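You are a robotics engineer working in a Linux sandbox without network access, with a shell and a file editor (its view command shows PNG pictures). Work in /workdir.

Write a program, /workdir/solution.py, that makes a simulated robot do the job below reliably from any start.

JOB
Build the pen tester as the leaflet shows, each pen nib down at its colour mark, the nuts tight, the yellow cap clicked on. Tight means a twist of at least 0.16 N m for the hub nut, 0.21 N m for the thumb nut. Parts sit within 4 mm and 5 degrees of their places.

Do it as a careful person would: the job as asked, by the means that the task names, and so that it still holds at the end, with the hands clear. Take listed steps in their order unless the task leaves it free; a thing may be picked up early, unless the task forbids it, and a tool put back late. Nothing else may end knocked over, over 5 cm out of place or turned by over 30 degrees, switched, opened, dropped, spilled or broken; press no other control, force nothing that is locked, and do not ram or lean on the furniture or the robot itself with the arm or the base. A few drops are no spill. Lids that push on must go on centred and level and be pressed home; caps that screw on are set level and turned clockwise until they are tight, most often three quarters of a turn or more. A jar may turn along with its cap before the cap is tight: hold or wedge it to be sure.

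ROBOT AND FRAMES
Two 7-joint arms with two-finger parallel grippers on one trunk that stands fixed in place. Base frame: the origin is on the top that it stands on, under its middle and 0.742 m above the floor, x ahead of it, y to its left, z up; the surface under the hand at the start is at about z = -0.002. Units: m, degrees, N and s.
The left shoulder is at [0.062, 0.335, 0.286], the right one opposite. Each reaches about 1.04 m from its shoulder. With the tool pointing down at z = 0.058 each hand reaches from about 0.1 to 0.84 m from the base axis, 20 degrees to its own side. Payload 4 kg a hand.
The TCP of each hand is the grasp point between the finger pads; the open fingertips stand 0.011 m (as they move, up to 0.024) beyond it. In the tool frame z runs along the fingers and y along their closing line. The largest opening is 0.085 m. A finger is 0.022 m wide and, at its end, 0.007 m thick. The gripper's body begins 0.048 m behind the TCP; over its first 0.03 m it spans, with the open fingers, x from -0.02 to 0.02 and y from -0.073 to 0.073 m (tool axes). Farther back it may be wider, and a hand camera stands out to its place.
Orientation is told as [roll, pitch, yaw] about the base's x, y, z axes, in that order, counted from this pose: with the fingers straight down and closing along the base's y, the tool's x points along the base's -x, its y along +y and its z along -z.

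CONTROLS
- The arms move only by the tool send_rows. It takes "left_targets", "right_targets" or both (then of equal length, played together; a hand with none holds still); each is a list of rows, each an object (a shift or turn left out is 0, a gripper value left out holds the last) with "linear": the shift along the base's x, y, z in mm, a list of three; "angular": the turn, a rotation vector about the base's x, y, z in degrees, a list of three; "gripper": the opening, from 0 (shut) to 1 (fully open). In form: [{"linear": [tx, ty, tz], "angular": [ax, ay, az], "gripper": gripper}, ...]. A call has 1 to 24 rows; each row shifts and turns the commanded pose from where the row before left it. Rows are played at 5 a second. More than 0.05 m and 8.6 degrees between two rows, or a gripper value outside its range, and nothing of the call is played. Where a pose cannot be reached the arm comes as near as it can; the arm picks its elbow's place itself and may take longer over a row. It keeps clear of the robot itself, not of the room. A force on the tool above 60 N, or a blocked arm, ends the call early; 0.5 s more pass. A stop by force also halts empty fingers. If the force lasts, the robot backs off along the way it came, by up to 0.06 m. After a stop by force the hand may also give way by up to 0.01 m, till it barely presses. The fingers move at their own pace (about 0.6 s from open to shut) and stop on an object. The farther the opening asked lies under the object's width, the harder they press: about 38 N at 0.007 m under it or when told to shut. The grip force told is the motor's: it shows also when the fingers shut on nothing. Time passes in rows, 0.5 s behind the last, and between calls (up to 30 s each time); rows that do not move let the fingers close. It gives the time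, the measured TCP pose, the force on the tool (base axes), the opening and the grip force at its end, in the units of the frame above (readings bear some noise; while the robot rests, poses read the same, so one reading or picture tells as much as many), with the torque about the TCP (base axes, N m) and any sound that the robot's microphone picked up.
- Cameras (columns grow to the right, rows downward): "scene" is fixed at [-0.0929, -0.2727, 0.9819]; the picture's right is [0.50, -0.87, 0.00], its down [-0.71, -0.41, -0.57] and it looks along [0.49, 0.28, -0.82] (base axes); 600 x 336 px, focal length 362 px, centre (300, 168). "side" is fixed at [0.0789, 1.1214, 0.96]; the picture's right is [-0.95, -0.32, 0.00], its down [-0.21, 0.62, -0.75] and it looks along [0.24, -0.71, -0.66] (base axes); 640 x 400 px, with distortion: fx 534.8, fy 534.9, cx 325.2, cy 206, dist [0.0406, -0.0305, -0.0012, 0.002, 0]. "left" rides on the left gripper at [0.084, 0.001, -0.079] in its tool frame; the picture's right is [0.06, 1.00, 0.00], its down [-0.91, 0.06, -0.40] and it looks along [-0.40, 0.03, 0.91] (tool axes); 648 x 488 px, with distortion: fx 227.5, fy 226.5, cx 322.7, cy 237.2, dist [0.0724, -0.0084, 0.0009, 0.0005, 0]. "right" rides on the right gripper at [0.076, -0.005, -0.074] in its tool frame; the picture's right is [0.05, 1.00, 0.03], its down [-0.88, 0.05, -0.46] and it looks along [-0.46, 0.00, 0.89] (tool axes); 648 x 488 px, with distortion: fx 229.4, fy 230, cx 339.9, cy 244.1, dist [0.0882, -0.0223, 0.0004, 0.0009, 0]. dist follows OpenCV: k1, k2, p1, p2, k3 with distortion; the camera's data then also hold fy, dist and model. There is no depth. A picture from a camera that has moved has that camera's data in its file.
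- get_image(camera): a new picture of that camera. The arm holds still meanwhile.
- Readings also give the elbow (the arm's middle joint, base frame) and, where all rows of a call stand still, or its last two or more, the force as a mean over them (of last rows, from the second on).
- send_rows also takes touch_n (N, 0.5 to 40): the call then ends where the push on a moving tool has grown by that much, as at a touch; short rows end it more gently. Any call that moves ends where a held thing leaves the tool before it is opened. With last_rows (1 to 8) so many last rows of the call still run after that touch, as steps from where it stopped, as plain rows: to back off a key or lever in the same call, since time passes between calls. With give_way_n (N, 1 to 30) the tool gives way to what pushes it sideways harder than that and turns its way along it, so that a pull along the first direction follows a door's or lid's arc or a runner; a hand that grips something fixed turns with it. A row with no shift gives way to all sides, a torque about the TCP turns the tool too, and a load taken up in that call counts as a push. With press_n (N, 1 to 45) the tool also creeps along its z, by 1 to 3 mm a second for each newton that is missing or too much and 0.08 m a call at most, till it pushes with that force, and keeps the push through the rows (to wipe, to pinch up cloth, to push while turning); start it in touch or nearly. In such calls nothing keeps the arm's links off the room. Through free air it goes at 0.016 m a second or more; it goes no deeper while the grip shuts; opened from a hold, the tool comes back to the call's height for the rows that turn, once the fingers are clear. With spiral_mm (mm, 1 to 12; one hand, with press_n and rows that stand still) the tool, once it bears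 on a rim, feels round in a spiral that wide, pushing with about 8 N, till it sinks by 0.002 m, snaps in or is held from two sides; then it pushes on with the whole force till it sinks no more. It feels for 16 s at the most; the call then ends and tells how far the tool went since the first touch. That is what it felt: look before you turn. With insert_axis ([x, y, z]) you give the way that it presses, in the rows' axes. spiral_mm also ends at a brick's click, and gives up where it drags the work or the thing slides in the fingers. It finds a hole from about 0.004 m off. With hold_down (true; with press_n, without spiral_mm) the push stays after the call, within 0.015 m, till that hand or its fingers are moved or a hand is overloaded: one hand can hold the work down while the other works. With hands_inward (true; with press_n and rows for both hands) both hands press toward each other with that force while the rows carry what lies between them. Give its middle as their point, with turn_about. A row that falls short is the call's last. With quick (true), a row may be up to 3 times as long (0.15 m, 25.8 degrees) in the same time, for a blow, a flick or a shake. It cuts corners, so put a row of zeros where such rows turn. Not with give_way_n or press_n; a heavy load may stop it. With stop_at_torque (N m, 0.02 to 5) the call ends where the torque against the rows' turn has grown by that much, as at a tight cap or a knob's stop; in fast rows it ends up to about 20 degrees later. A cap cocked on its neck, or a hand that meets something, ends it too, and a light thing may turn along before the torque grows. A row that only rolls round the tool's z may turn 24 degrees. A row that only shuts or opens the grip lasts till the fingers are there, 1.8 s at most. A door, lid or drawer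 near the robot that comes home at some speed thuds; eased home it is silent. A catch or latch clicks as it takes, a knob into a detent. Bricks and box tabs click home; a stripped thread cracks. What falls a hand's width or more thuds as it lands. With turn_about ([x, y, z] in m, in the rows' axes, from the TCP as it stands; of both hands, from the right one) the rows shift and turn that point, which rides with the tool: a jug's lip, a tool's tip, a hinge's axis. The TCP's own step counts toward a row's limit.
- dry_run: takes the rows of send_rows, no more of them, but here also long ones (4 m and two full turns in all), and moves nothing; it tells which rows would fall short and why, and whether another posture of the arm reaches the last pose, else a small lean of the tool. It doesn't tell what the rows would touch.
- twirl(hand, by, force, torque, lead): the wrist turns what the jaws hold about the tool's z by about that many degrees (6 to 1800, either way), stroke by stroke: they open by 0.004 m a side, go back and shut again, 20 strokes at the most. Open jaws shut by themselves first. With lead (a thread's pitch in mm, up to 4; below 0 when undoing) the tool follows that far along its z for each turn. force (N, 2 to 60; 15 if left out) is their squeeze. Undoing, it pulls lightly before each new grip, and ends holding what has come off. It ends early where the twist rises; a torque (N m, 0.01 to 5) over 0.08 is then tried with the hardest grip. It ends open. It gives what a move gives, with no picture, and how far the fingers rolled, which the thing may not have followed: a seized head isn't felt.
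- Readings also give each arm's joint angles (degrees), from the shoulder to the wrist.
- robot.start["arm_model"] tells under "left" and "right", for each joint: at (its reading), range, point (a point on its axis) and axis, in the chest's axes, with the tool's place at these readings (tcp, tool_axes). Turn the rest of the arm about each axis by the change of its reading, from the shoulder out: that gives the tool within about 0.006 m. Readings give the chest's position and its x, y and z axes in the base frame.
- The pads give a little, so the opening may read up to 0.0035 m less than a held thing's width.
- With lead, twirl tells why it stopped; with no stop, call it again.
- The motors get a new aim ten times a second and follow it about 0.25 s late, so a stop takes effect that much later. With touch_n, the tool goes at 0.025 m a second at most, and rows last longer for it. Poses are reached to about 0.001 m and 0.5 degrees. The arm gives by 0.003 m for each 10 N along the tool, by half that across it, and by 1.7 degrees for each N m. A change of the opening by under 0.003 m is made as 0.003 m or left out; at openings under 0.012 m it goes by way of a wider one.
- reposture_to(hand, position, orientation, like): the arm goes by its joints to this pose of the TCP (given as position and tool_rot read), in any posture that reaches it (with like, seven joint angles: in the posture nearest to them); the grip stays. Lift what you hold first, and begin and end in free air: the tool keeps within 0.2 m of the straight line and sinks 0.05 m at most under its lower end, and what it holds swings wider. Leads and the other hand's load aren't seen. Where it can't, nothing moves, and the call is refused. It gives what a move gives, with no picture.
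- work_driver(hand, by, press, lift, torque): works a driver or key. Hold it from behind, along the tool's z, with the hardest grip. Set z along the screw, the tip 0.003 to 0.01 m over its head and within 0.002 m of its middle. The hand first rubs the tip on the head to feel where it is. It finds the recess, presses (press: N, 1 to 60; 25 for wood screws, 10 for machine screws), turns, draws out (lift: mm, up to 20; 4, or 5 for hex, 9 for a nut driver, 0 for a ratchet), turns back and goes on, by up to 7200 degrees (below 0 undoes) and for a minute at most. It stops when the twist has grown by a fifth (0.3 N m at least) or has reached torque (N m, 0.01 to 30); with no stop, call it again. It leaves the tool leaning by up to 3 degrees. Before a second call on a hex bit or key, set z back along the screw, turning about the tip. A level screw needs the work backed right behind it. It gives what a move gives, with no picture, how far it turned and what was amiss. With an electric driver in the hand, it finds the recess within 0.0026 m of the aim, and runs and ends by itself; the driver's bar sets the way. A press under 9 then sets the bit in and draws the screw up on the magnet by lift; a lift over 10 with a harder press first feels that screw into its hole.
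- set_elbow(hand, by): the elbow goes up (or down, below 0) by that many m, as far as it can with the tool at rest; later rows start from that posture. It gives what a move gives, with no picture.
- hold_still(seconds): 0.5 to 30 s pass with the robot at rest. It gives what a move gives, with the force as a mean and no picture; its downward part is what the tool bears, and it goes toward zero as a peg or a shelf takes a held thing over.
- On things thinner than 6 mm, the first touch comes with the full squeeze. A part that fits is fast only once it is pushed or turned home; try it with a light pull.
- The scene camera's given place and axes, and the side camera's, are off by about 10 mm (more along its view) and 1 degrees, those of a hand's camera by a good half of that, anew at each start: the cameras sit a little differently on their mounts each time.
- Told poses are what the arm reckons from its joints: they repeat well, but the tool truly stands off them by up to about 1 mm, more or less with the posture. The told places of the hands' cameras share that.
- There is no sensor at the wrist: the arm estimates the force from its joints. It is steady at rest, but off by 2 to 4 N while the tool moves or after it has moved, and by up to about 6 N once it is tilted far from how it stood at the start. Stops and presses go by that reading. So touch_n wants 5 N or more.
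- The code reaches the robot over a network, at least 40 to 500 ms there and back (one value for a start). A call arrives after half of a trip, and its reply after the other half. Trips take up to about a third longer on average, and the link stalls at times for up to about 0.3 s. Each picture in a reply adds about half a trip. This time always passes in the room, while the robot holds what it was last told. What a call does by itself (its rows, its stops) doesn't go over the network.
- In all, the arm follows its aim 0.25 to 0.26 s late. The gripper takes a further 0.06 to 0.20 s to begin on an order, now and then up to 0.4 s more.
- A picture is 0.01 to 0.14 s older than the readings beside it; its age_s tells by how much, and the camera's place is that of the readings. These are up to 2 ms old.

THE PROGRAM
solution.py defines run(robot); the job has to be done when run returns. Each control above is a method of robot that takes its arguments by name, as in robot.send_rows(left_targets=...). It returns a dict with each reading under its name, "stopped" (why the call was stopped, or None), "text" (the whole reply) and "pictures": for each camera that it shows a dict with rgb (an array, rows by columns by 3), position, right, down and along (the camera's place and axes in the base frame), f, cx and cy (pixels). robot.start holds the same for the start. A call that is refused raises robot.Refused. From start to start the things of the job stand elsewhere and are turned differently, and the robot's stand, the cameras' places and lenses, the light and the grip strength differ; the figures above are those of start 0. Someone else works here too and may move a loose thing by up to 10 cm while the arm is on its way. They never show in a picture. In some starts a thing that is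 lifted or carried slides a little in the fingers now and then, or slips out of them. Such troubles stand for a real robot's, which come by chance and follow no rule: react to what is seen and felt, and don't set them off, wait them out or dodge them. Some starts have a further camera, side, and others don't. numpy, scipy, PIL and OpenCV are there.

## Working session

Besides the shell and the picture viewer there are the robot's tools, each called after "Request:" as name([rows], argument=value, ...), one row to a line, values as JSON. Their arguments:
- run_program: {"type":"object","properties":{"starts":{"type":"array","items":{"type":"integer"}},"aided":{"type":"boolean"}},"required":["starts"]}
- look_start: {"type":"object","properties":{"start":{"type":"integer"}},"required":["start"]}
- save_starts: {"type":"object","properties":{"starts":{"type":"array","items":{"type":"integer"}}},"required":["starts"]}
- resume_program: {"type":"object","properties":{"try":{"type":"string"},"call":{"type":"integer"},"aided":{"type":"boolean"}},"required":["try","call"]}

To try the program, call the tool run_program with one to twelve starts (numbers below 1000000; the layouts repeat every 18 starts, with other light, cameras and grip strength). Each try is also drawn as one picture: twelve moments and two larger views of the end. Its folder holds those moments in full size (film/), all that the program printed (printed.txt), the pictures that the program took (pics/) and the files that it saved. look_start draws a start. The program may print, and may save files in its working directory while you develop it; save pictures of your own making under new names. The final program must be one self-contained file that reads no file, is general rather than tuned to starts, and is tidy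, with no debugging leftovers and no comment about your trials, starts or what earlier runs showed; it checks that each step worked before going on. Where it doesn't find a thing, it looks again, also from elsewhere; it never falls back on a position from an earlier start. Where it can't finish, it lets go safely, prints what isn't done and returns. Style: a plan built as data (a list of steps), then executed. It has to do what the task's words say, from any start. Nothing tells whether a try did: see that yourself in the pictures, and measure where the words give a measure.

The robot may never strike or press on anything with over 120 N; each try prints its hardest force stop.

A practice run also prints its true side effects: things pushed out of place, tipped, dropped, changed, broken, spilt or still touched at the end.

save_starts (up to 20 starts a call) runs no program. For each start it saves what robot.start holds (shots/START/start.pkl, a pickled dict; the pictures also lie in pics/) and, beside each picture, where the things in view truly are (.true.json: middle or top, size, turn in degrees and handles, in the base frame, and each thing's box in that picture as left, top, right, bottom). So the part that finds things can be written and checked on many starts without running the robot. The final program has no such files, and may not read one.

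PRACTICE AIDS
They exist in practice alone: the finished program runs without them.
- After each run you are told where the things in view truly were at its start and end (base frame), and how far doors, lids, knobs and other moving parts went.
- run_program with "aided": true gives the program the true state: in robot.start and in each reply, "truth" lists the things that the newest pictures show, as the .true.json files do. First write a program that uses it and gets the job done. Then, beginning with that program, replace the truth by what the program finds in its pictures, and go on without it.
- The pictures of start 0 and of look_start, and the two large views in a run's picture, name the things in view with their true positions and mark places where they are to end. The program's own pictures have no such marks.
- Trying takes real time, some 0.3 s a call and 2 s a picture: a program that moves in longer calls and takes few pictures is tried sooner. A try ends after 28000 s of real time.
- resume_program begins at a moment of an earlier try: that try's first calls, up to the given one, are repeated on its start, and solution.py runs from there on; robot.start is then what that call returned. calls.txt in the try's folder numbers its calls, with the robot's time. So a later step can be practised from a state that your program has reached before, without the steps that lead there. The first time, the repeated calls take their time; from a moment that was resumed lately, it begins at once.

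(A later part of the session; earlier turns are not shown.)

```bash
cd /workdir && cat src/40_bench.py src/45_search.py src/50_crew.py
```

```text
# ---------------------------------------------------------------------------
# The workplace
# ---------------------------------------------------------------------------

def largest_patch(mask, least_width):
    mask = cv2.morphologyEx(mask.astype(np.uint8), cv2.MORPH_OPEN,
                            cv2.getStructuringElement(cv2.MORPH_ELLIPSE, (least_width, least_width)))
    count, labels, sizes, _ = cv2.connectedComponentsWithStats(mask)
    return labels == (1 + sizes[1:, cv2.CC_STAT_AREA].argmax() if count > 1 else 1)


def like_table(tones):
    return (np.abs(tones[..., 1]) < 0.1) & (np.abs(tones[..., 2] - 0.05) < 0.14) & (tones[..., 0] != 0)


class Bench:
    """What is known of the table, the tester's base, the leaflet and the parts."""

    def __init__(self, views):
        spots = calibrate(views)
        balance(views)
        self.find_base(views)
        self.leaflet = self.find_leaflet(views, spots)
        if (self.leaflet[0].centre - self.origin) @ self.axes[:, 1] < 0:
            self.axes = self.axes @ turned(180)
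        self.table = self.find_table(views)
        self.rack, self.missing, self.loose, self.built, self.places, self.seat = [], [], [], {}, {}, None

    def at(self, x, y, z=0.0):
        """A point given in the kit's nominal measures from the middle of the base's top."""
        return self.origin + self.axes @ [x, y, z] * self.scale

    @property
    def level(self):
        return self.origin[2] - BASE_SIZE[2] * self.scale

    def find_base(self, views):
        grid = Grid((0.35, 0), (0.5, 0.9), 0.004)
        blueness = -grid.tones(views, BASE_SIZE[2])[..., 1:].sum(-1)
        cells = grid.cells(BASE_SIZE[2])[largest_patch(blueness > 0.75 * cv2.blur(blueness, (31, 31)).max(), 17)]
        (x, y), (length, width), yaw = cv2.minAreaRect(cells[:, :2].astype(np.float32))
        guess = [x, y, BASE_SIZE[2] - 0.005, yaw + 90 * (length < width), (length + width + 0.006) / BASE_SIZE[:2].sum()]
        found, quality = fit_outline(views, lambda p, eye: rectangle(p[:3], turned(p[3]), *BASE_SIZE[:2] * p[4]),
                                     guess, [0.005, 0.005, 0.005, 2, 0.02], (5, 3, 2, 1.5))
        if quality < 0.2 or abs(found[4] - 1) > 0.15:
            raise Setback("the tester's base was not found")
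        self.origin, self.axes, self.scale = found[:3], turned(found[3]), found[4]

    def measure_base(self, views):
        """Take the base's exact place and size from close pictures of its pins."""
        def pins(p):
            return {place: Part("shaft" if place == "shaft" else "stud", p[4], p[:3] + turned(p[3]) @ pin * p[4])
                    for place, pin in PINS.items()}

        def rim(p, eye):
            return rectangle(p[:3], turned(p[3]), *BASE_SIZE[:2] * p[4])

        def tips(p, eye):
            return joined(edges for pin in pins(p).values() for edges in (pin.face(), pin.sides(eye)))

        found = [*self.origin, bearing(self.axes[:, 0]), self.scale]
        for outline in (rim, tips):
            found, quality = fit_outline(views, outline, found, [0.002, 0.002, 0.003, 0.5, 0.01], (4, 3, 2, 1.5, 1))
        print('   base quality', quality)  # DEV
        if quality < 0.25:
            raise Setback("the pins on the base were not found")
        self.origin, self.axes, self.scale, self.places = found[:3], turned(found[3]), found[4], pins(found)
        self.table.centre[2] = self.level - self.table.half[2]

    def find_leaflet(self, views, spots):
        """The leaflet with its stand, from the sloping plane that its printed spots lie in."""
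        spots = spots[spots[:, 2] > self.level + 0.02]
        if len(spots) < 20:
            raise Setback("the leaflet was not found")
        a, b, c = np.random.default_rng(0).choice(spots, (3, 300))
        normals = unit(np.cross(b - a, c - a))
        near = np.abs(np.einsum("pij,pj->pi", spots - a[:, None], normals)) < 0.004
        spots = spots[near[np.argmax(near.sum(1) * (np.abs(np.abs(normals[:, 2]) - 0.5) < 0.35))]]
        middle = np.median(spots, 0)
        normal = np.linalg.svd(spots - spots.mean(0), full_matrices=False)[2][2]
        normal *= np.sign(normal[2])
        middle += normal * ((spots.mean(0) - middle) @ normal)
        across = unit(np.cross(UP, normal))
        axes = np.column_stack([across, np.cross(normal, across), normal])
        foot = middle - axes[:, 1] * (middle[2] - self.level) / axes[2, 1]
        offsets = np.arange(-0.5, 0.5, 0.004)
        strip = foot + offsets[:, None, None] * across + np.linspace(0.01, 0.05, 6)[:, None] * axes[:, 1]
        votes = sum((view.shows(strip) * (1 - 2 * like_table(view.tones(strip)))).sum(1) for view in views)
        total = np.cumsum(np.where(votes > 0, 1, -4))
        half = len(offsets) // 2
        left, right = offsets[total[:half].argmin()], offsets[half + total[half:].argmax()] + 0.004
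        length = (right - left) / math.sqrt(2) + 0.01
        if not 0.2 < length < 0.45:
            raise Setback("the leaflet's outline is unclear")
        return [Solid(foot + axes @ [(left + right) / 2, length / 2, -depth * length / 2],
                      ((right - left) / 2, share * length / 2, depth * length / 2), 0, axes)
                for share, depth in ((1.0, 0.2), (0.75, 0.5), (0.4, 0.85))]

    def find_table(self, views):
        grid = Grid(self.origin, (1.2, 0.8), 0.005, self.axes)
        bare = largest_patch(like_table(grid.tones(views, self.level)), 5)
        ends = [np.flatnonzero(bare.sum(axis) > 0.2 * bare.sum(axis).max())[[0, -1]] for axis in (0, 1)]
        low, high = grid.points(*ends, self.level - 0.5)
        return Solid((low + high) / 2, (high - low) @ self.axes / 2 + 0.5 * UP, 0, self.axes)

    def find_rack(self):
        pens = [part.top for part in self.loose if part.kind == "pen" and not part.lies]
        if len(pens) == 3 and not self.rack:
            centre = [*np.mean(pens, 0)[:2], self.level]
            self.rack = [Solid(centre, self.scale * np.array(half), 0, self.axes) for half in RACK_HALVES]

    def base(self):
        return Solid(self.at(0, 0, -BASE_SIZE[2] / 2), BASE_SIZE * self.scale / 2, 0, self.axes)

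    def pins(self):
        return [Solid.rod(self.at(x, y), self.at(x, y, z), 0.0034 * self.scale) for x, y, z in PINS.values()]

    def fixtures(self):
        """All that stays where it is. Walls are taken to stand behind the table and near its ends."""
        (length, depth, _), centre = self.table.half, self.table.centre
        walls = [Solid(centre + self.axes @ place, (1, 1, 2), 0, self.axes)
                 for place in ((0, depth + 1.005, 0), (length + 1.2, 0, 0), (-length - 1.2, 0, 0))]
        lugs = Solid(self.at(0, 0, -BASE_SIZE[2]), (BASE_SIZE[0] * self.scale / 2 + 0.024, 0.012, 0.007), 0, self.axes)
        return [*walls, self.base(), lugs, *self.pins(), *self.leaflet, *self.rack, *stand_solids()]

    def solids(self, *left_out):
        return self.fixtures() + [solid for part in (*self.loose, *self.built.values())
                                  if not any(map(part.same, left_out)) for solid in part.solids()]

    def mouth(self, place):
        """The uppermost thing at a place of the tester, on which the next part there is centred."""
        return max([self.places[place], *(part for (at, _), part in self.built.items() if at == place)],
                   key=lambda part: part.top[2])

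    def rise(self, part):
        """How far the part has to go up to be clear of what it sits on or in."""
        tops = [solid.ceiling for solid in self.solids(part) if solid.distance(part.core()).min() < 0]
        return max([part.lowest, *tops]) - part.lowest + HOVER

    def rests(self, part, leans, near):
        """Ways to set the part down at roomy places of the table, not far from a point."""
        solids, cells, rests = self.solids(part), self.free_cells(0.03), []
        room = np.min([solid.distance(cells) for solid in solids] + [-0.6 * self.table.distance(cells - 0.5 * UP)], 0)
        merit = np.minimum(room, 0.1) * (cells[:, 0] > 0.1) - 0.1 * np.linalg.norm(cells - near, axis=1)
        for _ in range(10):
            cell = cells[merit.argmax()]
            merit[np.linalg.norm(cells - cell, axis=1) < 0.12] = -1
            rests += [part.resting(np.array([*cell[:2], self.level]), yaw, lean) for lean in leans
                      for yaw in range(0, 360, 30 if lean % 180 or part.kind == "bridge" else 360)]
        return [rest for rest in rests if clearance(rest.balls()[:, :3], rest.balls()[:, 3], solids) > 0.015]

    def supports(self, part):
        """The level faces on which the part may come to rest."""
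        studs = Solid(self.at(0, 0, PINS["left stud"][2]) - 0.001 * UP, (0.13, 0.025, 0.001), 0, self.axes)
        wide = [other for other in (*self.loose, *self.built.values()) if other.kind in ("plate", "bridge")]
        return [self.table, self.base(), *(other.solids()[-1] for other in wide)] + [studs] * (part.kind == "bridge")

    def take(self, part):
        self.loose = [other for other in self.loose if not other.same(part)]

    def accept(self, part, place):
        """Enter the part as fitted if it sits at the seat that is to be filled."""
        off, proud = part.top - self.seat.top, part.shape.proud
        if part.fallen or np.hypot(*off[:2]) > 0.005 or not -0.005 - proud < off[2] < 0.0035:
            return False
        self.take(part)
        self.built[place, part.kind], self.seat = part if proud else part.moved(-off * UP), None
        return True

    def lose(self, part):
        """Note that the part is no longer where it was thought to be."""
        self.take(part)
        self.missing.append(part)

    def ground(self, height=0.0):
        return Solid((0, 0, self.level + height - 1), (3, 3, 1))

    def free_cells(self, step=0.04):
        """Places on the table that no fixture covers and that an arm may reach."""
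        cells = Grid(self.table.centre, self.table.half[:2], step, self.axes).cells(self.level + 0.015).reshape(-1, 3)
        reach = np.min([np.linalg.norm((cells - shoulder)[:, :2], axis=1) for shoulder in SHOULDER.values()], 0)
        return cells[(self.table.distance(cells - 0.1 * UP) < -0.01) & (reach < 0.82)
                     & (np.min([solid.distance(cells) for solid in self.fixtures()], 0) > 0.012)]
# ---------------------------------------------------------------------------
# Finding parts in pictures
# ---------------------------------------------------------------------------

def sightings(views, model, lean, level):
    """Places where one of the pictures may show the model resting at that lean on that level, best first."""
    first = model.resting(level * UP, 0, lean)
    reach = BRIDGE_LENGTH / 2 if model.kind == "bridge" else first.lies * max(model.height / 2, 0.015)
    shapes = [model.resting(level * UP, yaw, lean) for yaw in np.linspace(0, 360, 1 + int(1400 * reach), endpoint=False)]
    z = first.middle[2] if first.lies else level + model.height
    outlines = [shape.in_sight((z + 0.3) * UP, shape.lies) for shape in shapes]
    found = []
    for view in views:
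        half = np.clip(0.38, 1.1 * (view.eye[2] - z), 1.8 * (view.eye[2] - z))
        if half < 0.05:
            continue
        grid = Grid(view.eye, (half, half), half / (127 if reach > 0.03 else 255))
        edges = grid.edges(view, z)
        scores = np.array([grid.matches(edges, *outline) for outline in outlines])
        best = scores.max(0)
        for row, column in np.argwhere((best == cv2.dilate(best, np.ones((15, 15)))) & (best > 0.17)):
            shape = shapes[scores[:, row, column].argmax()]
            found.append((best[row, column], shape.moved(grid.points(column, row, 0.0)), view))
    scores, places = np.array([item[0] for item in found]), np.array([item[1].middle for item in found])

    def backing(item):
        return item[0] + np.sort(scores[np.linalg.norm(places - item[1].middle, axis=1) < 0.004])[-2:].sum()

    return [item[1:] for item in sorted(found, key=backing, reverse=True)[:1000]]


def confirmed(sighted, views, support, solids, most=24):
    """The sightings on the support that hold up in further pictures, as (likeness, part)."""
    tried, found = [], []
    for part, view in sighted:
        if (len(tried) == most or any(np.linalg.norm(part.top - top) < 0.005 for top in tried)
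                or support.distance(np.array([*part.middle[:2], support.centre[2]])) > 0
                or not part.has_room(solids) or part.likeness([view]) < 0.15):
            continue
        tried.append(part.top)
        best = part.best_views(views, solids)
        if len(best) > 1:
            turn = 0.1 * (part.lies or part.kind == "bridge")
            for way_up in [part] + [part.flipped()] * (part.lies and len(part.sections) == 1 and not part.reversible):
                way_up = way_up.fitted(best, [0.002, 0.002, 0.0002, 0, 0, turn], solids=solids)
                found.append((way_up.likeness(best, solids), way_up))
    return found


def on_its_pin(seat, rise, views, solids):
    """The part at its seat or caught up to `rise` over it, as (likeness, part)."""
    low, best = -seat.shape.proud - 0.002, seat.best_views(views, solids)
    if len(best) < 2:
        return []
    part = seat.moved((rise + low) / 2 * UP).nudged(best, (0.002, 0.002, (rise - low) / 2), solids=solids)
    return [(part.likeness(best, solids), part)]


def find_parts(bench, views, fallen):
    """Enter the missing parts that the pictures show: standing ones, or `fallen` ones as well."""
    solids, found = bench.solids(), []
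    for model in {part.name: part for part in bench.missing}.values():
        if model.kind == "pen":
            found += confirmed(sightings(views, model, 0, bench.level + RACK_FLOOR * bench.scale), views,
                               bench.table, [solid for solid in solids if solid not in bench.rack])
        for support, lean in itertools.product(bench.supports(model) if fallen else [bench.table], model.leans(fallen)):
            found += confirmed(sightings(views, model, lean, support.ceiling), views, support, solids)
        if bench.seat and bench.seat.name == model.name:
            found += on_its_pin(bench.seat, bench.rise(bench.seat) - HOVER, views, solids)
    entered = []
    for likeness, part in sorted(found, key=lambda item: -item[0] * (0.85 if item[1].fallen else 1)):
        wanted = [model for model in bench.missing if model.name == part.name]
        if likeness > 0.25: print('   cand', part.name, round(likeness, 2), part.middle, round(part.lean), bool(wanted), part.has_room(entered))  # DEV
        if likeness > 0.33 and wanted and part.has_room(entered):
            bench.missing.remove(min(wanted, key=lambda model: np.linalg.norm(model.top - part.top)))
            bench.loose.append(part)
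            entered += part.solids()
    bench.find_rack()
# ---------------------------------------------------------------------------
# Both arms at the bench: getting about and looking
# ---------------------------------------------------------------------------

def effort(hand, start, poses):
    """Roughly the seconds that the arm needs to get to each pose."""
    return np.abs(posture(hand, poses)[0] - posture(hand, start)[0]).max(-1) / 40


class Crew:
    """The two arms. One works while the other waits out of its way."""

    def __init__(self, robot):
        self.arms = sorted((Arm(robot, hand) for hand in SIDE), key=lambda arm: SIDE[arm.hand] * arm.pose[1])
        self.active, self.bench, self.surveyed, self.tries = None, None, False, 0

    def variety(self, shape):
        """Random extra costs, by which a repeated step is done in another way."""
        return np.random.default_rng(self.tries).uniform(0, min(self.tries, 3), shape)

    def other(self, arm):
        return self.arms[arm is self.arms[0]]

    def body(self, arm):
        _, elbow, wrist, _ = posture(arm.hand, arm.pose)
        return [Solid.rod(SHOULDER[arm.hand], elbow, 0.07), Solid.rod(elbow, wrist, 0.07),
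                Solid.rod(backed(arm.pose, 0.37)[:3], backed(arm.pose, -0.03)[:3], 0.11)]

    def room(self, *left_out):
        """What an arm keeps away from; till the parts are found, all that is lower than a standing pen."""
        return self.bench.solids(*left_out) + [self.bench.ground(0.0 if self.surveyed else 0.16)]

    def use(self, arm):
        """Make room for this arm by drawing the other one back to its own side."""
        idle = self.other(arm)
        if self.active is not arm:
            twist = np.clip(to_polar(idle.hand, idle.pose)[3], -100, 100)
            rests = from_polar(idle.hand, [(SIDE[idle.hand] * out, radius, 0.37, turn, 0)
                                           for out in (75, 100, 50, 125, 25, 0, -20)
                                           for turn in (twist, 0) for radius in (0.25, 0.22)])
            self.travel(idle, rests[self.gaps(idle, rests, idle.balls(), self.room()) > 0.045])
        self.active = arm

    def gaps(self, arm, poses, balls, solids):
        """The clearance at each pose, or -1 where the joints cannot take it."""
        gaps = np.full(len(poses), -1.0)
        able = posture(arm.hand, poses)[3] > 0
        if able.any():
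            gaps[able] = clearance(*arm_balls(arm.hand, poses[able], balls), solids)
        return gaps

    def travel(self, arm, goals, opening=None):
        """Go to the first of these poses that has a clear route."""
        solids = self.room() + self.body(self.other(arm))
        balls = arm.balls() if opening is None else np.concatenate([arm.balls(), hand_balls(opening)])
        ways = [Way(arm.hand, arm.pose, goal, balls, solids) for goal in goals[:6]]
        level = min if arm.held else max
        for route in itertools.chain((way.plain(level(way.ends[:, 2])) for way in ways),
                                     (way.winding() for way in ways[:2])):
            if route is not None:
                return arm.follow(route, solids, opening)
        raise Setback("there is no clear way for the arm")

    def look_round(self, station):
        """Pictures from high up near the robot, while each hand turns and nods on the spot."""
        def pose(arm, twist, tilt):
            centre = station * np.array([1, SIDE[arm.hand], 1])
            return pose_for(centre, [0, 0, -0.15], wrap(bearing(centre - SHOULDER[arm.hand]) + 180 + twist), tilt)

        views, ends = [], {}
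        for arm in self.arms:
            if arm.pose[2] < 0.35:
                arm.line(shifted(arm.pose, (0.36 - arm.pose[2]) * UP), 0.03)
            twist = to_polar(arm.hand, arm.pose)[3]
            ends[arm] = math.copysign(140, twist)
            stops = np.array([to_polar(arm.hand, on) for on in np.linspace(arm.pose, pose(arm, ends[arm], 0), 5)])
            stops[:, 3] = np.linspace(twist, ends[arm], 5)
            arm.follow(swing(arm.hand, stops), [])
        for arm in self.arms:
            views.append(arm.picture())
            for twist, tilt in zip(np.linspace(ends[arm], -ends[arm], 7)[1:], (24, -12, 24, -12, 24, 0)):
                arm.follow(swing(arm.hand, [to_polar(arm.hand, p) for p in (arm.pose, pose(arm, twist, tilt))]), [])
                views.append(arm.picture())
        return views

    def look_at(self, point, distance, side=UP, earlier=()):
        """A picture of the point from about that far and that side, from elsewhere than the earlier views."""
        yaws, tilts = (a.ravel() for a in np.meshgrid(np.arange(0, 360, 15), (-30, -15, 0, 15, 30, 45)))
        poses = np.concatenate([pose_for(point, CAMERA + far * distance * turned(0, off)[:, 2], yaws, tilts)
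                                for off in (5, -15) for far in (1.0, 1.3)])
        eyes = poses[:, :3] + tool_axes(poses) @ CAMERA
        cost = 8 * np.linalg.norm(unit(eyes - point) - unit(side), axis=1) + 20 * np.linalg.norm(eyes - point, axis=1)
        for view in earlier:
            cost += 20 * np.maximum(0, 0.5 - np.linalg.norm(eyes - view.eye, axis=1) / distance)
        cost += 20 * hidden(eyes, point, [s for s in self.bench.solids() if s.distance(point) > 0.002])
        costs = np.array([np.where(self.gaps(arm, poses, arm.balls(), self.room()) > 0.035,
                                   cost + effort(arm.hand, arm.pose, poses) + 6 * (arm is not self.active), np.inf)
                          for arm in self.arms])
        best = costs.min(1).argmin()
        if np.isinf(costs[best].min()):
            raise Setback("no hand gets a view of that place")
        self.use(self.arms[best])
        order = np.argsort(costs[best])[:np.isfinite(costs[best]).sum()]
        self.travel(self.active, poses[order[::3]], FULL_OPENING)
        return self.active.picture()

    def peek(self, arm, pose, part, opening=None):
        """A picture of the part from nearly above, with the hand near the pose and turned as it is there."""
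        shifts = np.array(list(itertools.product(np.arange(0, 0.21, 0.02), (0, -0.03, 0.03, -0.07, 0.07),
                                                 (0.005, 0.03, 0.06, 0.1))))
        poses = np.concatenate([shifted(np.tile([*pose[:4], tilt], (len(shifts), 1)), shifts @ turned(pose[3]).T)
                                for tilt in (pose[4], pose[4] / 3)])
        axes, points = tool_axes(poses), part.spots()
        eyes, in_tool = poses[:, :3] + axes @ CAMERA, (points - poses[:, None, :3]) @ axes
        in_hand = [Solid((0, 0, -0.03), (0.014, 0.07, 0.056)), *(arm.held.solids(0.005) if arm.held else ())]
        unseen = (hidden(eyes[:, None], points, self.bench.solids(part)) | hidden(CAMERA, in_tool, in_hand)
                  | (unit(in_tool - CAMERA) @ turned(0, -25)[:, 2] < 0.78))
        gaps = self.gaps(arm, poses, hand_balls(opening) if opening else arm.balls(), self.room())
        cost = (3 * unseen.mean(1) + np.linalg.norm(unit(eyes - part.middle) - UP, axis=1)
                + 4 * np.linalg.norm(poses[:, :3] - pose[:3], axis=1) + 0.01 * np.abs(poses[:, 4] - pose[4])
                + 0.003 / np.maximum(gaps, 0.001))
        self.travel(arm, poses[gaps > 0.002][np.argsort(cost[gaps > 0.002])], opening)
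        return arm.picture()

    def tour(self, cells, distance, earlier=()):
        """Pictures that show each of the cells from close by, and from elsewhere than the earlier ones."""
        views = []
        while len(cells):
            arm = self.active or self.arms[1]
            crowd = (np.linalg.norm(cells[:, None] - cells, axis=-1) < 0.5 * distance).sum(1)
            far = np.linalg.norm((cells - arm.pose[:3])[:, :2], axis=1) + (SIDE[arm.hand] * cells[:, 1] < 0)
            target = cells[np.argmax(crowd / (0.2 + far) ** 3)]
            seen = np.linalg.norm(cells - target, axis=1) < 0.25 * distance
            with contextlib.suppress(Setback):
                view = self.look_at(target, distance, earlier=[*earlier, *views])
                views.append(view)
                seen |= (view.shows(cells) & ~hidden(view.eye, cells, self.bench.solids())
                         & (np.linalg.norm(cells - view.eye, axis=1) < 1.4 * distance))
            cells = cells[~seen]
        return views
```

```bash
cd /workdir && cat src/55_handling.py src/60_builder.py src/70_plan.py
```

```text
# ---------------------------------------------------------------------------
# Picking parts up and putting them down
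# ---------------------------------------------------------------------------

# A part goes from `start` to `goal` in one grip; `first` and `last` number the hand's poses there.
Move = namedtuple("Move", "arm grip start first goal last")


class Handler(Crew):
    """The crew at work on single parts."""

    move = None

    def strain(self, arm, part, poses, width):
        """How awkward it is to grip or release the part at each pose; infinite where it cannot be done."""
        stations = np.array([poses, backed(poses, APPROACH / 2), backed(poses, APPROACH),
                             shifted(poses, self.bench.rise(part) * UP)])
        slack = posture(arm.hand, stations)[3].min(0)
        able, strain = (slack > 0) & (np.abs(poses[:, 4] - 15) < 61), np.full(len(poses), np.inf)
        if able.any():
            centres, radii = arm_balls(arm.hand, stations[:, able].reshape(-1, 5), hand_balls(width + PLAY))
            fingers, solids = radii < 0.007, self.room(part)
            floor = part.lowest + 0.0015 if part.fallen else part.top[2] - part.shape.grip * part.scale
            higher = [solid for solid in solids if solid.ceiling > floor]
            gaps = np.minimum(clearance(centres[:, fingers], radii[fingers], higher, 0.02) * 2,
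                              clearance(centres[:, ~fingers], radii[~fingers], solids + part.solids(), 0.04))
            gaps = gaps.reshape(len(stations), -1).min(0)
            strain[able] = np.where(gaps > 0.002, 0.08 / np.maximum(gaps, 0.002) + 30 / (slack[able] + 3)
                                    + 0.3 * np.abs(poses[able, 4]), np.inf)
        return strain

    def strains(self, part, grips):
        """For each grip, the strain on each arm at each of its poses."""
        strains = []
        for width, alike in itertools.groupby(grips, lambda grip: grip.width):
            poses = [part.hand_poses(grip) for grip in alike]
            strain = np.array([self.strain(arm, part, np.concatenate(poses), width) for arm in self.arms])
            strains += np.split(strain, np.cumsum([len(some) for some in poses])[:-1], axis=1)
        return strains

    def next_move(self, part, seat):
        """The first move of the easiest way to the seat, which may lead over the table for a new grip."""
        starts = [part, part.flipped()] if part.reversible and part.lies else [part]
        cost, move = self.easiest_way(starts, [seat])
        if cost > 60:
            leans = [lean for lean in part.leans(part.fallen or part.kind == "pen") if lean < 180]
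            cost, move = self.easiest_way(starts, [seat, *self.bench.rests(part, leans, (part.top + seat.top) / 2)])
        print('   move total', round(cost, 1))  # DEV
        return move

    def easiest_way(self, starts, goals):
        """The cost and the first move of the best way from one of the starts to the first goal, by the others."""
        grips = goals[0].grips()
        strains = [self.strains(stop, grips) for stop in (*goals, *starts)]
        for strain, grip in zip(strains[0], grips):
            strain[:, 180 - grip.lean > 2400 * grip.shape.grip] = np.inf
        least = np.array([[strain.min(1, initial=np.inf) for strain in row] for row in strains])
        hops = least[:, None] + least[:len(goals)] + [20 + 2 * (arm is not self.active) for arm in self.arms]
        to_go = np.array([0.0] + [np.inf] * (len(goals) - 1))
        for _ in range(3):
            to_go = np.minimum(to_go, (hops[:len(goals)].min((2, 3)) + to_go).min(1))
        totals = hops[len(goals):] + to_go[:, None, None] + self.variety(hops.shape[1:])
        if totals.min() == np.inf:
            return np.inf, None
        start, goal, way, hand = np.unravel_index(totals.argmin(), totals.shape)
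        arm, grip = self.arms[hand], grips[way]
        taking, leaving = starts[start].hand_poses(grip)[:, None], goals[goal].hand_poses(grip)
        cost = strains[len(goals) + start][way][hand, :, None] + strains[goal][way][hand]
        cost += 0.3 * (effort(arm.hand, arm.pose, taking) + effort(arm.hand, taking, leaving)) + self.variety(cost.shape)
        first, last = np.unravel_index(cost.argmin(), cost.shape)
        return totals.min(), Move(arm, grip, starts[start], first, goals[goal], last)

    def locate(self, part, views, reach, rise=0.0):
        """The part as close pictures show it, up to `reach` aside and `rise` higher or lower; None if they don't."""
        solids, turn = self.bench.solids(part), 0.05 * (part.lies or part.kind == "bridge")
        seen = part.nudged(views, (reach, reach, rise), solids=solids)
        seen = seen.fitted(views, [0.001, 0.001, rise / 4, 0, 0, turn], solids=solids, reaches=(2, 1.5, 1))
        print('   locate', part.name, (1000 * (seen.top - part.top)).round(1), round(seen.likeness(views, solids), 2))  # DEV
        NOTES.append(('locate', REC.n, part, seen, [v.n for v in views]))  # DEV
        return seen if seen.likeness(views, solids) > 0.22 else None

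    def pick(self, move):
        arm, grip, bench, self.move = move.arm, move.grip, self.bench, move
        self.use(arm)
        above = backed(move.start.hand_poses(grip)[move.first], APPROACH)
        part = self.locate(move.start, [self.peek(arm, above, move.start, grip.width + PLAY)], 0.005)
        if part:
            self.travel(arm, [backed(part.hand_poses(grip)[move.first], APPROACH)])
        if not part or not self.locate(part, [arm.picture()], 0.002):
            bench.lose(move.start)
            raise Setback(f"the {grip.name} is no longer where it was")
        arm.line(part.hand_poses(grip)[move.first], 0.005, touch_n=10)
        if np.linalg.norm(arm.to_tool(part).middle - grip.middle) < 0.004:
            arm.set_opening(0.0)
        if not arm.spans(grip.width):
            bench.lose(move.start)
            arm.let_go(grip.width)
            raise Setback(f"the fingers did not get hold of the {part.name}")
        bench.take(move.start)
        arm.held = arm.to_tool(part).moved([0, -arm.to_tool(part).middle[1], 0])
        if not arm.line(shifted(arm.pose, bench.rise(part) * UP), 0.01):
            raise Setback(f"the {part.name} did not come up")

    def follow_grip(self, arm, view):
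        """Take note if the hand's camera clearly shows that the held part has slid in the fingers."""
        part, spread = arm.to_room(arm.held), np.array([0.001, 0.0005, 0.001, 0, 0.02, 0])
        stayed, slid = (guess.fitted([view], spread, arm.axes, True, reaches=(2, 1.5, 1))
                        for guess in (part, part.moved(-0.003 * UP).nudged([view], (0.002, 0.002, 0.007), whole=True)))
        NOTES.append(('grip', REC.n, part, slid, [view.n]))  # DEV
        if slid.edge_score(view, True) > 1.5 * stayed.edge_score(view, True) + 0.05:
            arm.held = arm.held.moved((slid.top - part.top) @ arm.axes * [1, 0, 1])
            print('   SLID', (1000 * (slid.top - part.top) @ arm.axes).round(1))  # DEV
        print('   grip', true_slide(arm))  # DEV

    def put(self, arm, goal, number, mouth=None):
        """Lower the held part to the goal, centred on the mouth that it goes onto or into, and leave it."""
        def pose(height):
            return shifted(goal.hand_poses(arm.held)[number], height * UP)

        def short():
            return arm.to_room(arm.held).middle[2] - goal.middle[2]

        rise = self.bench.rise(goal)
        if mouth:
            view = self.peek(arm, pose(rise), mouth)
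            goal = goal.moved((self.locate(mouth, [view], 0.003) or mouth).top - mouth.top)
            self.follow_grip(arm, view)
        self.travel(arm, [pose(rise)])
        self.follow_grip(arm, arm.picture())
        arm.play(np.concatenate([straight(arm.pose, pose(rise), 0.005), straight(pose(rise), pose(-0.002), 0.004)]),
                 touch_n=8)
        print('   short', round(1000 * short(), 1))  # DEV
        if mouth and short() > 0.0015:
            arm.press(10, spiral_mm=4)
            print('   short', round(1000 * short(), 1))  # DEV
        if short() > np.clip((rise - HOVER) / 2, 0.0035, 0.008):
            arm.line(pose(short()))
            arm.line(pose(rise), 0.005)
            raise Setback(f"the {goal.name} did not go down to its place")
        arm.let_go(arm.held.width)
        return goal

    def set_aside(self, arm):
        """Put the held part down on the table, or else back where it was taken."""
        part = arm.to_room(arm.held)
        arm.line(shifted(arm.pose, self.bench.rise(part) * UP), 0.01)
        options = [(1e9, self.move.start, self.move.first)]
        for rest in self.bench.rests(part, part.leans(self.move.start.fallen), part.middle):
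            strain = self.strain(arm, rest, rest.hand_poses(arm.held), arm.held.width)
            options += [(cost + 20 * np.linalg.norm(rest.top - part.top), rest, n) for n, cost in enumerate(strain)]
        _, rest, number = min(options, key=lambda option: option[0])
        self.bench.loose.append(self.put(arm, rest, number))
# ---------------------------------------------------------------------------
# The steps of the job
# ---------------------------------------------------------------------------

class Builder(Handler):
    """Each step ends with a check and raises Setback if it did not work."""

    def survey(self):
        """Find the bench, the base and all the parts."""
        views, close = self.look_round(np.array([0.29, 0.17, 0.51]) + 0.01 * self.variety(3)), []
        bench = self.bench = Bench(views)
        views += self.tour(bench.free_cells(), 0.33)
        for x, y, _ in sorted(PINS.values()):
            close.append(self.look_at(bench.at(x, y, 0.1), 0.17, earlier=close))
        calibrate(views + close)
        bench.measure_base(close)
        print('   base', bench.origin, bearing(bench.axes[:, 0]), bench.scale, bench.level, [arm.camera_fix for arm in self.arms])  # DEV
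        bench.missing = [Part(step.part, bench.scale, bench.origin) for step in PLAN if step.action == "fit"]
        find_parts(bench, views + close, False)
        if bench.missing:
            self.search(views, [(np.inf, 0.3), (np.inf, 0.24)])
        self.surveyed = True

    def search(self, views, rounds):
        """Look for the missing parts in rounds of (how far about their last places, from what distance)."""
        bench, self.surveyed = self.bench, False
        for reach, distance in rounds:
            tester = Grid(bench.origin, BASE_SIZE[:2] / 2, 0.03, bench.axes).cells(bench.origin[2] + 0.025)
            cells = np.concatenate([bench.free_cells(), tester.reshape(-1, 3)])
            away = np.min([np.linalg.norm((cells - part.top)[:, :2], axis=1) for part in bench.missing], 0)
            for _ in range(1 if reach == np.inf else 2):
                views += self.tour(cells[away < reach], distance, views)
            find_parts(bench, views, True)
            if not bench.missing:
                break
        self.surveyed = True

    def recover(self):
        """After a setback: empty the hands and find what has gone astray."""
        for arm in self.arms:
            if arm.held and arm.spans(arm.held.width):
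                self.set_aside(arm)
            elif arm.held:
                self.bench.missing.append(arm.to_room(arm.held))
                arm.let_go(arm.held.width)
        if self.bench and self.bench.missing:
            self.search([], [(0.1, 0.24), (0.25, 0.28), (np.inf, 0.33), (np.inf, 0.27)])

    def fit(self, name, place):
        """Bring a part to its place on the tester."""
        bench, mouth = self.bench, self.bench.mouth(place)
        seat = Part(name, bench.scale, [*mouth.top[:2], bench.origin[2]], bench.axes)
        seat = bench.seat = seat.moved((seat.shape.seat * bench.scale + seat.shape.proud) * UP)
        for _ in range(5):
            parts = sorted((part for part in bench.loose if part.name == name),
                           key=lambda part: bench.base().distance(part.middle))
            if any(bench.accept(part, place) for part in parts):
                return
            move = next(filter(None, (self.next_move(part, seat) for part in parts)), None)
            if not move:
                raise Setback(f"no hand can get at the {name}" if parts else f"the {name} was not found")
            print('   MOVE', move.arm.hand, move.start.hand_poses(move.grip)[move.first], round(move.start.lean), move.goal.hand_poses(move.grip)[move.last], round(move.goal.lean))  # DEV
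            self.pick(move)
            placed = self.put(move.arm, move.goal, move.last, mouth if move.goal is seat else None)
            bench.loose.append(placed)
            if move.goal is seat:
                seen = self.look_after(move.arm, placed, 0.0035, 0.004 + seat.shape.proud)
                if not seen:
                    bench.lose(placed)
                    raise Setback(f"the {name} does not sit at its place")
                bench.loose[-1] = seen
        raise Setback(f"the {name} did not get to its place")

    def look_after(self, arm, part, reach, rise):
        """The part that the hand has just left, as it is seen from two sides; None if it is not there."""
        views = [arm.picture()]
        with contextlib.suppress(Setback):
            views.append(self.peek(arm, arm.pose, part))
        return self.locate(part, views, reach, rise)

    def over(self, part, wanted):
        """Bring a hand over a fitted part, with room to twist by up to `wanted` degrees.

        Returns the hand, the part as it is seen from there and the yaws that the hand can go through.
        """
        held, twists, options = part.by_sides(0), np.arange(-120.0, 121.0, 10.0), []
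        for arm in self.arms:
            yaws = bearing(part.top - SHOULDER[arm.hand]) + 180 + twists
            strain = self.strain(arm, part, pose_for(part.top, held.top, yaws), held.width)
            options += [(strain[a:b + 1].max() + 10 * max(1, wanted / (yaws[b] - yaws[a])) + 2 * (arm is not self.active)
                         + abs(wrap((yaws[a] + yaws[b]) / 2 - arm.pose[3])) / 200, arm, yaws[a:b + 1])
                        for a, b in itertools.combinations(range(len(yaws)), 2)]
        cost, arm, yaws = min(options, key=lambda option: option[0])
        if cost == np.inf:
            raise Setback(f"no hand can get at the {part.name}")
        self.use(arm)
        view = self.peek(arm, pose_for(part.top + APPROACH * UP, held.top, yaws.mean()), part, 2 * part.radius + PLAY)
        part = self.locate(part, [view], 0.003) or part
        self.travel(arm, [pose_for(part.top + APPROACH * UP, held.top, yaws.mean())])
        return arm, self.locate(part, [view, arm.picture()], 0.002, part.shape.proud) or part, yaws

    def check_home(self, arm, part, place):
        """Look whether a nut or the cap has gone all the way down."""
        home = part.moved((self.bench.at(0, 0, part.shape.seat) - part.top) * UP)
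        seen = self.look_after(arm, home, 0.002, part.shape.proud + 0.001)
        if seen and abs(seen.top[2] - home.top[2]) < 0.0025:
            self.bench.built[place, part.kind] = home
        else:
            raise Setback(f"the {part.name} is not all the way down")

    def click(self, name, place):
        """Press on the cap with the closed fingertips, harder and harder till it is heard or felt to snap."""
        def snapped():
            return any("snap" in sound for either in self.arms for sound in either.heard)

        arm, cap, yaws = self.over(self.bench.built[place, name], 10)
        above, heights = arm.pose, []
        arm.set_opening(0.0)
        arm.line(pose_for(cap.top - 0.002 * UP, [0, 0, tip_depth(0)], yaws.mean()), 0.004, touch_n=6)
        for force in (6, 18, 27, 36, 45):
            arm.press(force)
            heights.append(arm.position[2])
            if snapped():
                break
        arm.line(above, 0.01)
        arm.set_opening(2 * cap.radius + PLAY)
        print('   cap', (1000 * (np.array(heights) - heights[0])).round(1))  # DEV
        if not snapped() and np.ptp(heights) < 0.0012 and self.tries < 2:
            raise Setback("the cap did not click")
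        self.check_home(arm, cap, place)

    def tighten(self, name, place):
        """Run a nut down its thread stroke by stroke, then twist it till it resists well over the asked torque."""
        arm, nut, yaws = self.over(self.bench.built[place, name], 240)
        width, yaw = 2 * nut.radius, yaws.mean()
        if not arm.line(pose_for(nut.top, nut.by_sides(0).top, yaw), 0.005, touch_n=10):
            arm.line(shifted(arm.pose, 0.002 * UP))
        lowest = arm.pose[2] + self.bench.at(0, 0, nut.shape.seat)[2] - nut.top[2]

        def twist(to, step=10, pitch=0.0):
            nonlocal yaw
            end = [*nut.top[:2], max(lowest, arm.pose[2] + pitch * (to - yaw) / 360), to, 0]
            poses, yaw = np.linspace([*arm.pose[:3], yaw, 0], end, math.ceil(abs(to - yaw) / step - 0.01) + 1), to
            if not arm.play(poses[1:]):
                raise Setback(f"the hand was stopped while it turned the {name}")

        def holds_fast():
            """Whether the torque gets high, or the nut stands while its corners work the hardest grip apart."""
            arm.set_opening(0.0)
            torques, openings = [0.0, 0.0], [arm.opening]
            while yaw > max(yaws[0], yaws[-1] - 60) and sorted(torques)[-2] < AMPLE_TORQUE:
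                twist(yaw - 3)
                torques.append(arm.read("moment")[2])
                openings.append(arm.opening)
            return sorted(torques)[-2] >= (TIGHT_TORQUE[name] if np.ptp(openings) > 0.00045 else AMPLE_TORQUE)

        try:
            for _ in range(math.ceil((3 + (arm.pose[2] - lowest) / THREAD_PITCH) * 360 / np.ptp(yaws))):
                twist(yaws[-1], 20)
                arm.set_opening(width - 0.0045)
                if not arm.spans(width):
                    raise Setback(f"the fingers did not get hold of the {name}")
                if arm.pose[2] < lowest + 0.0002 and holds_fast():
                    break
                twist(yaws[0], pitch=THREAD_PITCH)
                arm.set_opening(width + 0.008)
            else:
                raise Setback(f"the {name} did not get tight")
        finally:
            arm.let_go(width)
        self.check_home(arm, nut, place)

    def read_marks(self):
        """Read from the side of the bridge which hole is marked for which pen."""
        bench, bridge = self.bench, self.bench.built["spindle", "bridge"]
        holes = [Part("hole", bench.scale, bridge.top + x * bench.scale * bridge.axes[:, 0]) for x, _ in BRIDGE_HOLES[1:4]]
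        front = -bridge.radius * bridge.axes[:, 1] - bridge.height / 2 * UP
        patch = np.array(list(itertools.product(np.linspace(-0.006, 0.006, 5), [0], (-0.002, 0, 0.002)))) @ bridge.axes.T
        side = UP - 1.3 * bridge.axes[:, 1] + 0.1 * self.variety(3)
        view = self.look_at(bridge.top + front, 0.17, side)
        shares = np.array([[(colour_is(view.tones(hole.top + front + patch), colour)
                             & view.shows(hole.top + front + patch)).mean() for hole in holes] for colour in PEN_COLOURS])
        order = max(itertools.permutations(range(3)), key=lambda order: shares[range(3), order].sum())
        print('   marks', shares.round(2).tolist(), [view.tones(hole.top + front + patch).mean(0).round(2) for hole in holes])  # DEV
        if (shares[range(3), order] > 0.25).sum() < 2:
            raise Setback("the colour marks could not be read")
        bench.places.update({f"{colour} mark": holes[n] for colour, n in zip(PEN_COLOURS, order)})

    def withdraw(self):
        """Take both hands away from the work."""
        for arm in self.arms:
            if arm.held:
                self.recover()
        if self.active:
            self.use(self.other(self.active))

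    def carry_out(self, step):
        """Try a step till its check passes. False if it never does."""
        for self.tries in range(8):
            try:
                print('=====', step, 'try', self.tries, 'call', REC.n)  # DEV
                checkpoint(self, step)  # DEV
                if self.tries >= 3 or self.tries and "not found" in LAST[-1]: raise KeyError("gave up")  # DEV
                if self.tries:
                    self.recover()
                getattr(self, step.action)(*filter(None, step[1:]))
                return True
            except Setback as setback:
                print(f"{describe(step)}: {setback}")
                tell(f"#{REC.n} {describe(step)}: {setback}")  # DEV
        return False
# ---------------------------------------------------------------------------
# The plan, in the leaflet's order
# ---------------------------------------------------------------------------

Step = namedtuple("Step", "action part place", defaults=(None, None))
STUDS = ("left stud", "right stud")
PLAN = [
    Step("survey"),
    Step("fit", "bearing", "spindle"),
    Step("fit", "wheel", "shaft"),
    Step("fit", "plate", "spindle"),
    Step("fit", "cap", "shaft"),
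    Step("click", "cap", "shaft"),
    Step("fit", "hub nut", "spindle"),
    Step("tighten", "hub nut", "spindle"),
    *(Step("fit", "pillar", stud) for stud in STUDS),
    Step("fit", "bridge", "spindle"),
    *(Step(action, "thumb nut", stud) for stud in STUDS for action in ("fit", "tighten")),
    Step("read_marks"),
    *(Step("fit", "bush", f"{colour} mark") for colour in PEN_COLOURS),
    *(Step("fit", f"{colour} pen", f"{colour} mark") for colour in PEN_COLOURS),
    *(Step("fit", "weight", f"{colour} mark") for colour in PEN_COLOURS),
    Step("withdraw"),
]


def describe(step):
    return " ".join(filter(None, (step.action.replace("_", " "), step.part, step.place and f"at the {step.place}")))


def run(robot):
    builder = Builder(robot)
    builder, first = restore(builder)  # DEV
    for number, step in enumerate(PLAN):
        if number < first: continue  # DEV
        if not builder.carry_out(step):
            builder.carry_out(PLAN[-1])
            print("Not done: " + "; ".join(map(describe, PLAN[number:-1] or [step])))
            return
    print("The pen tester is built.")
    tell("BUILT")  # DEV
```

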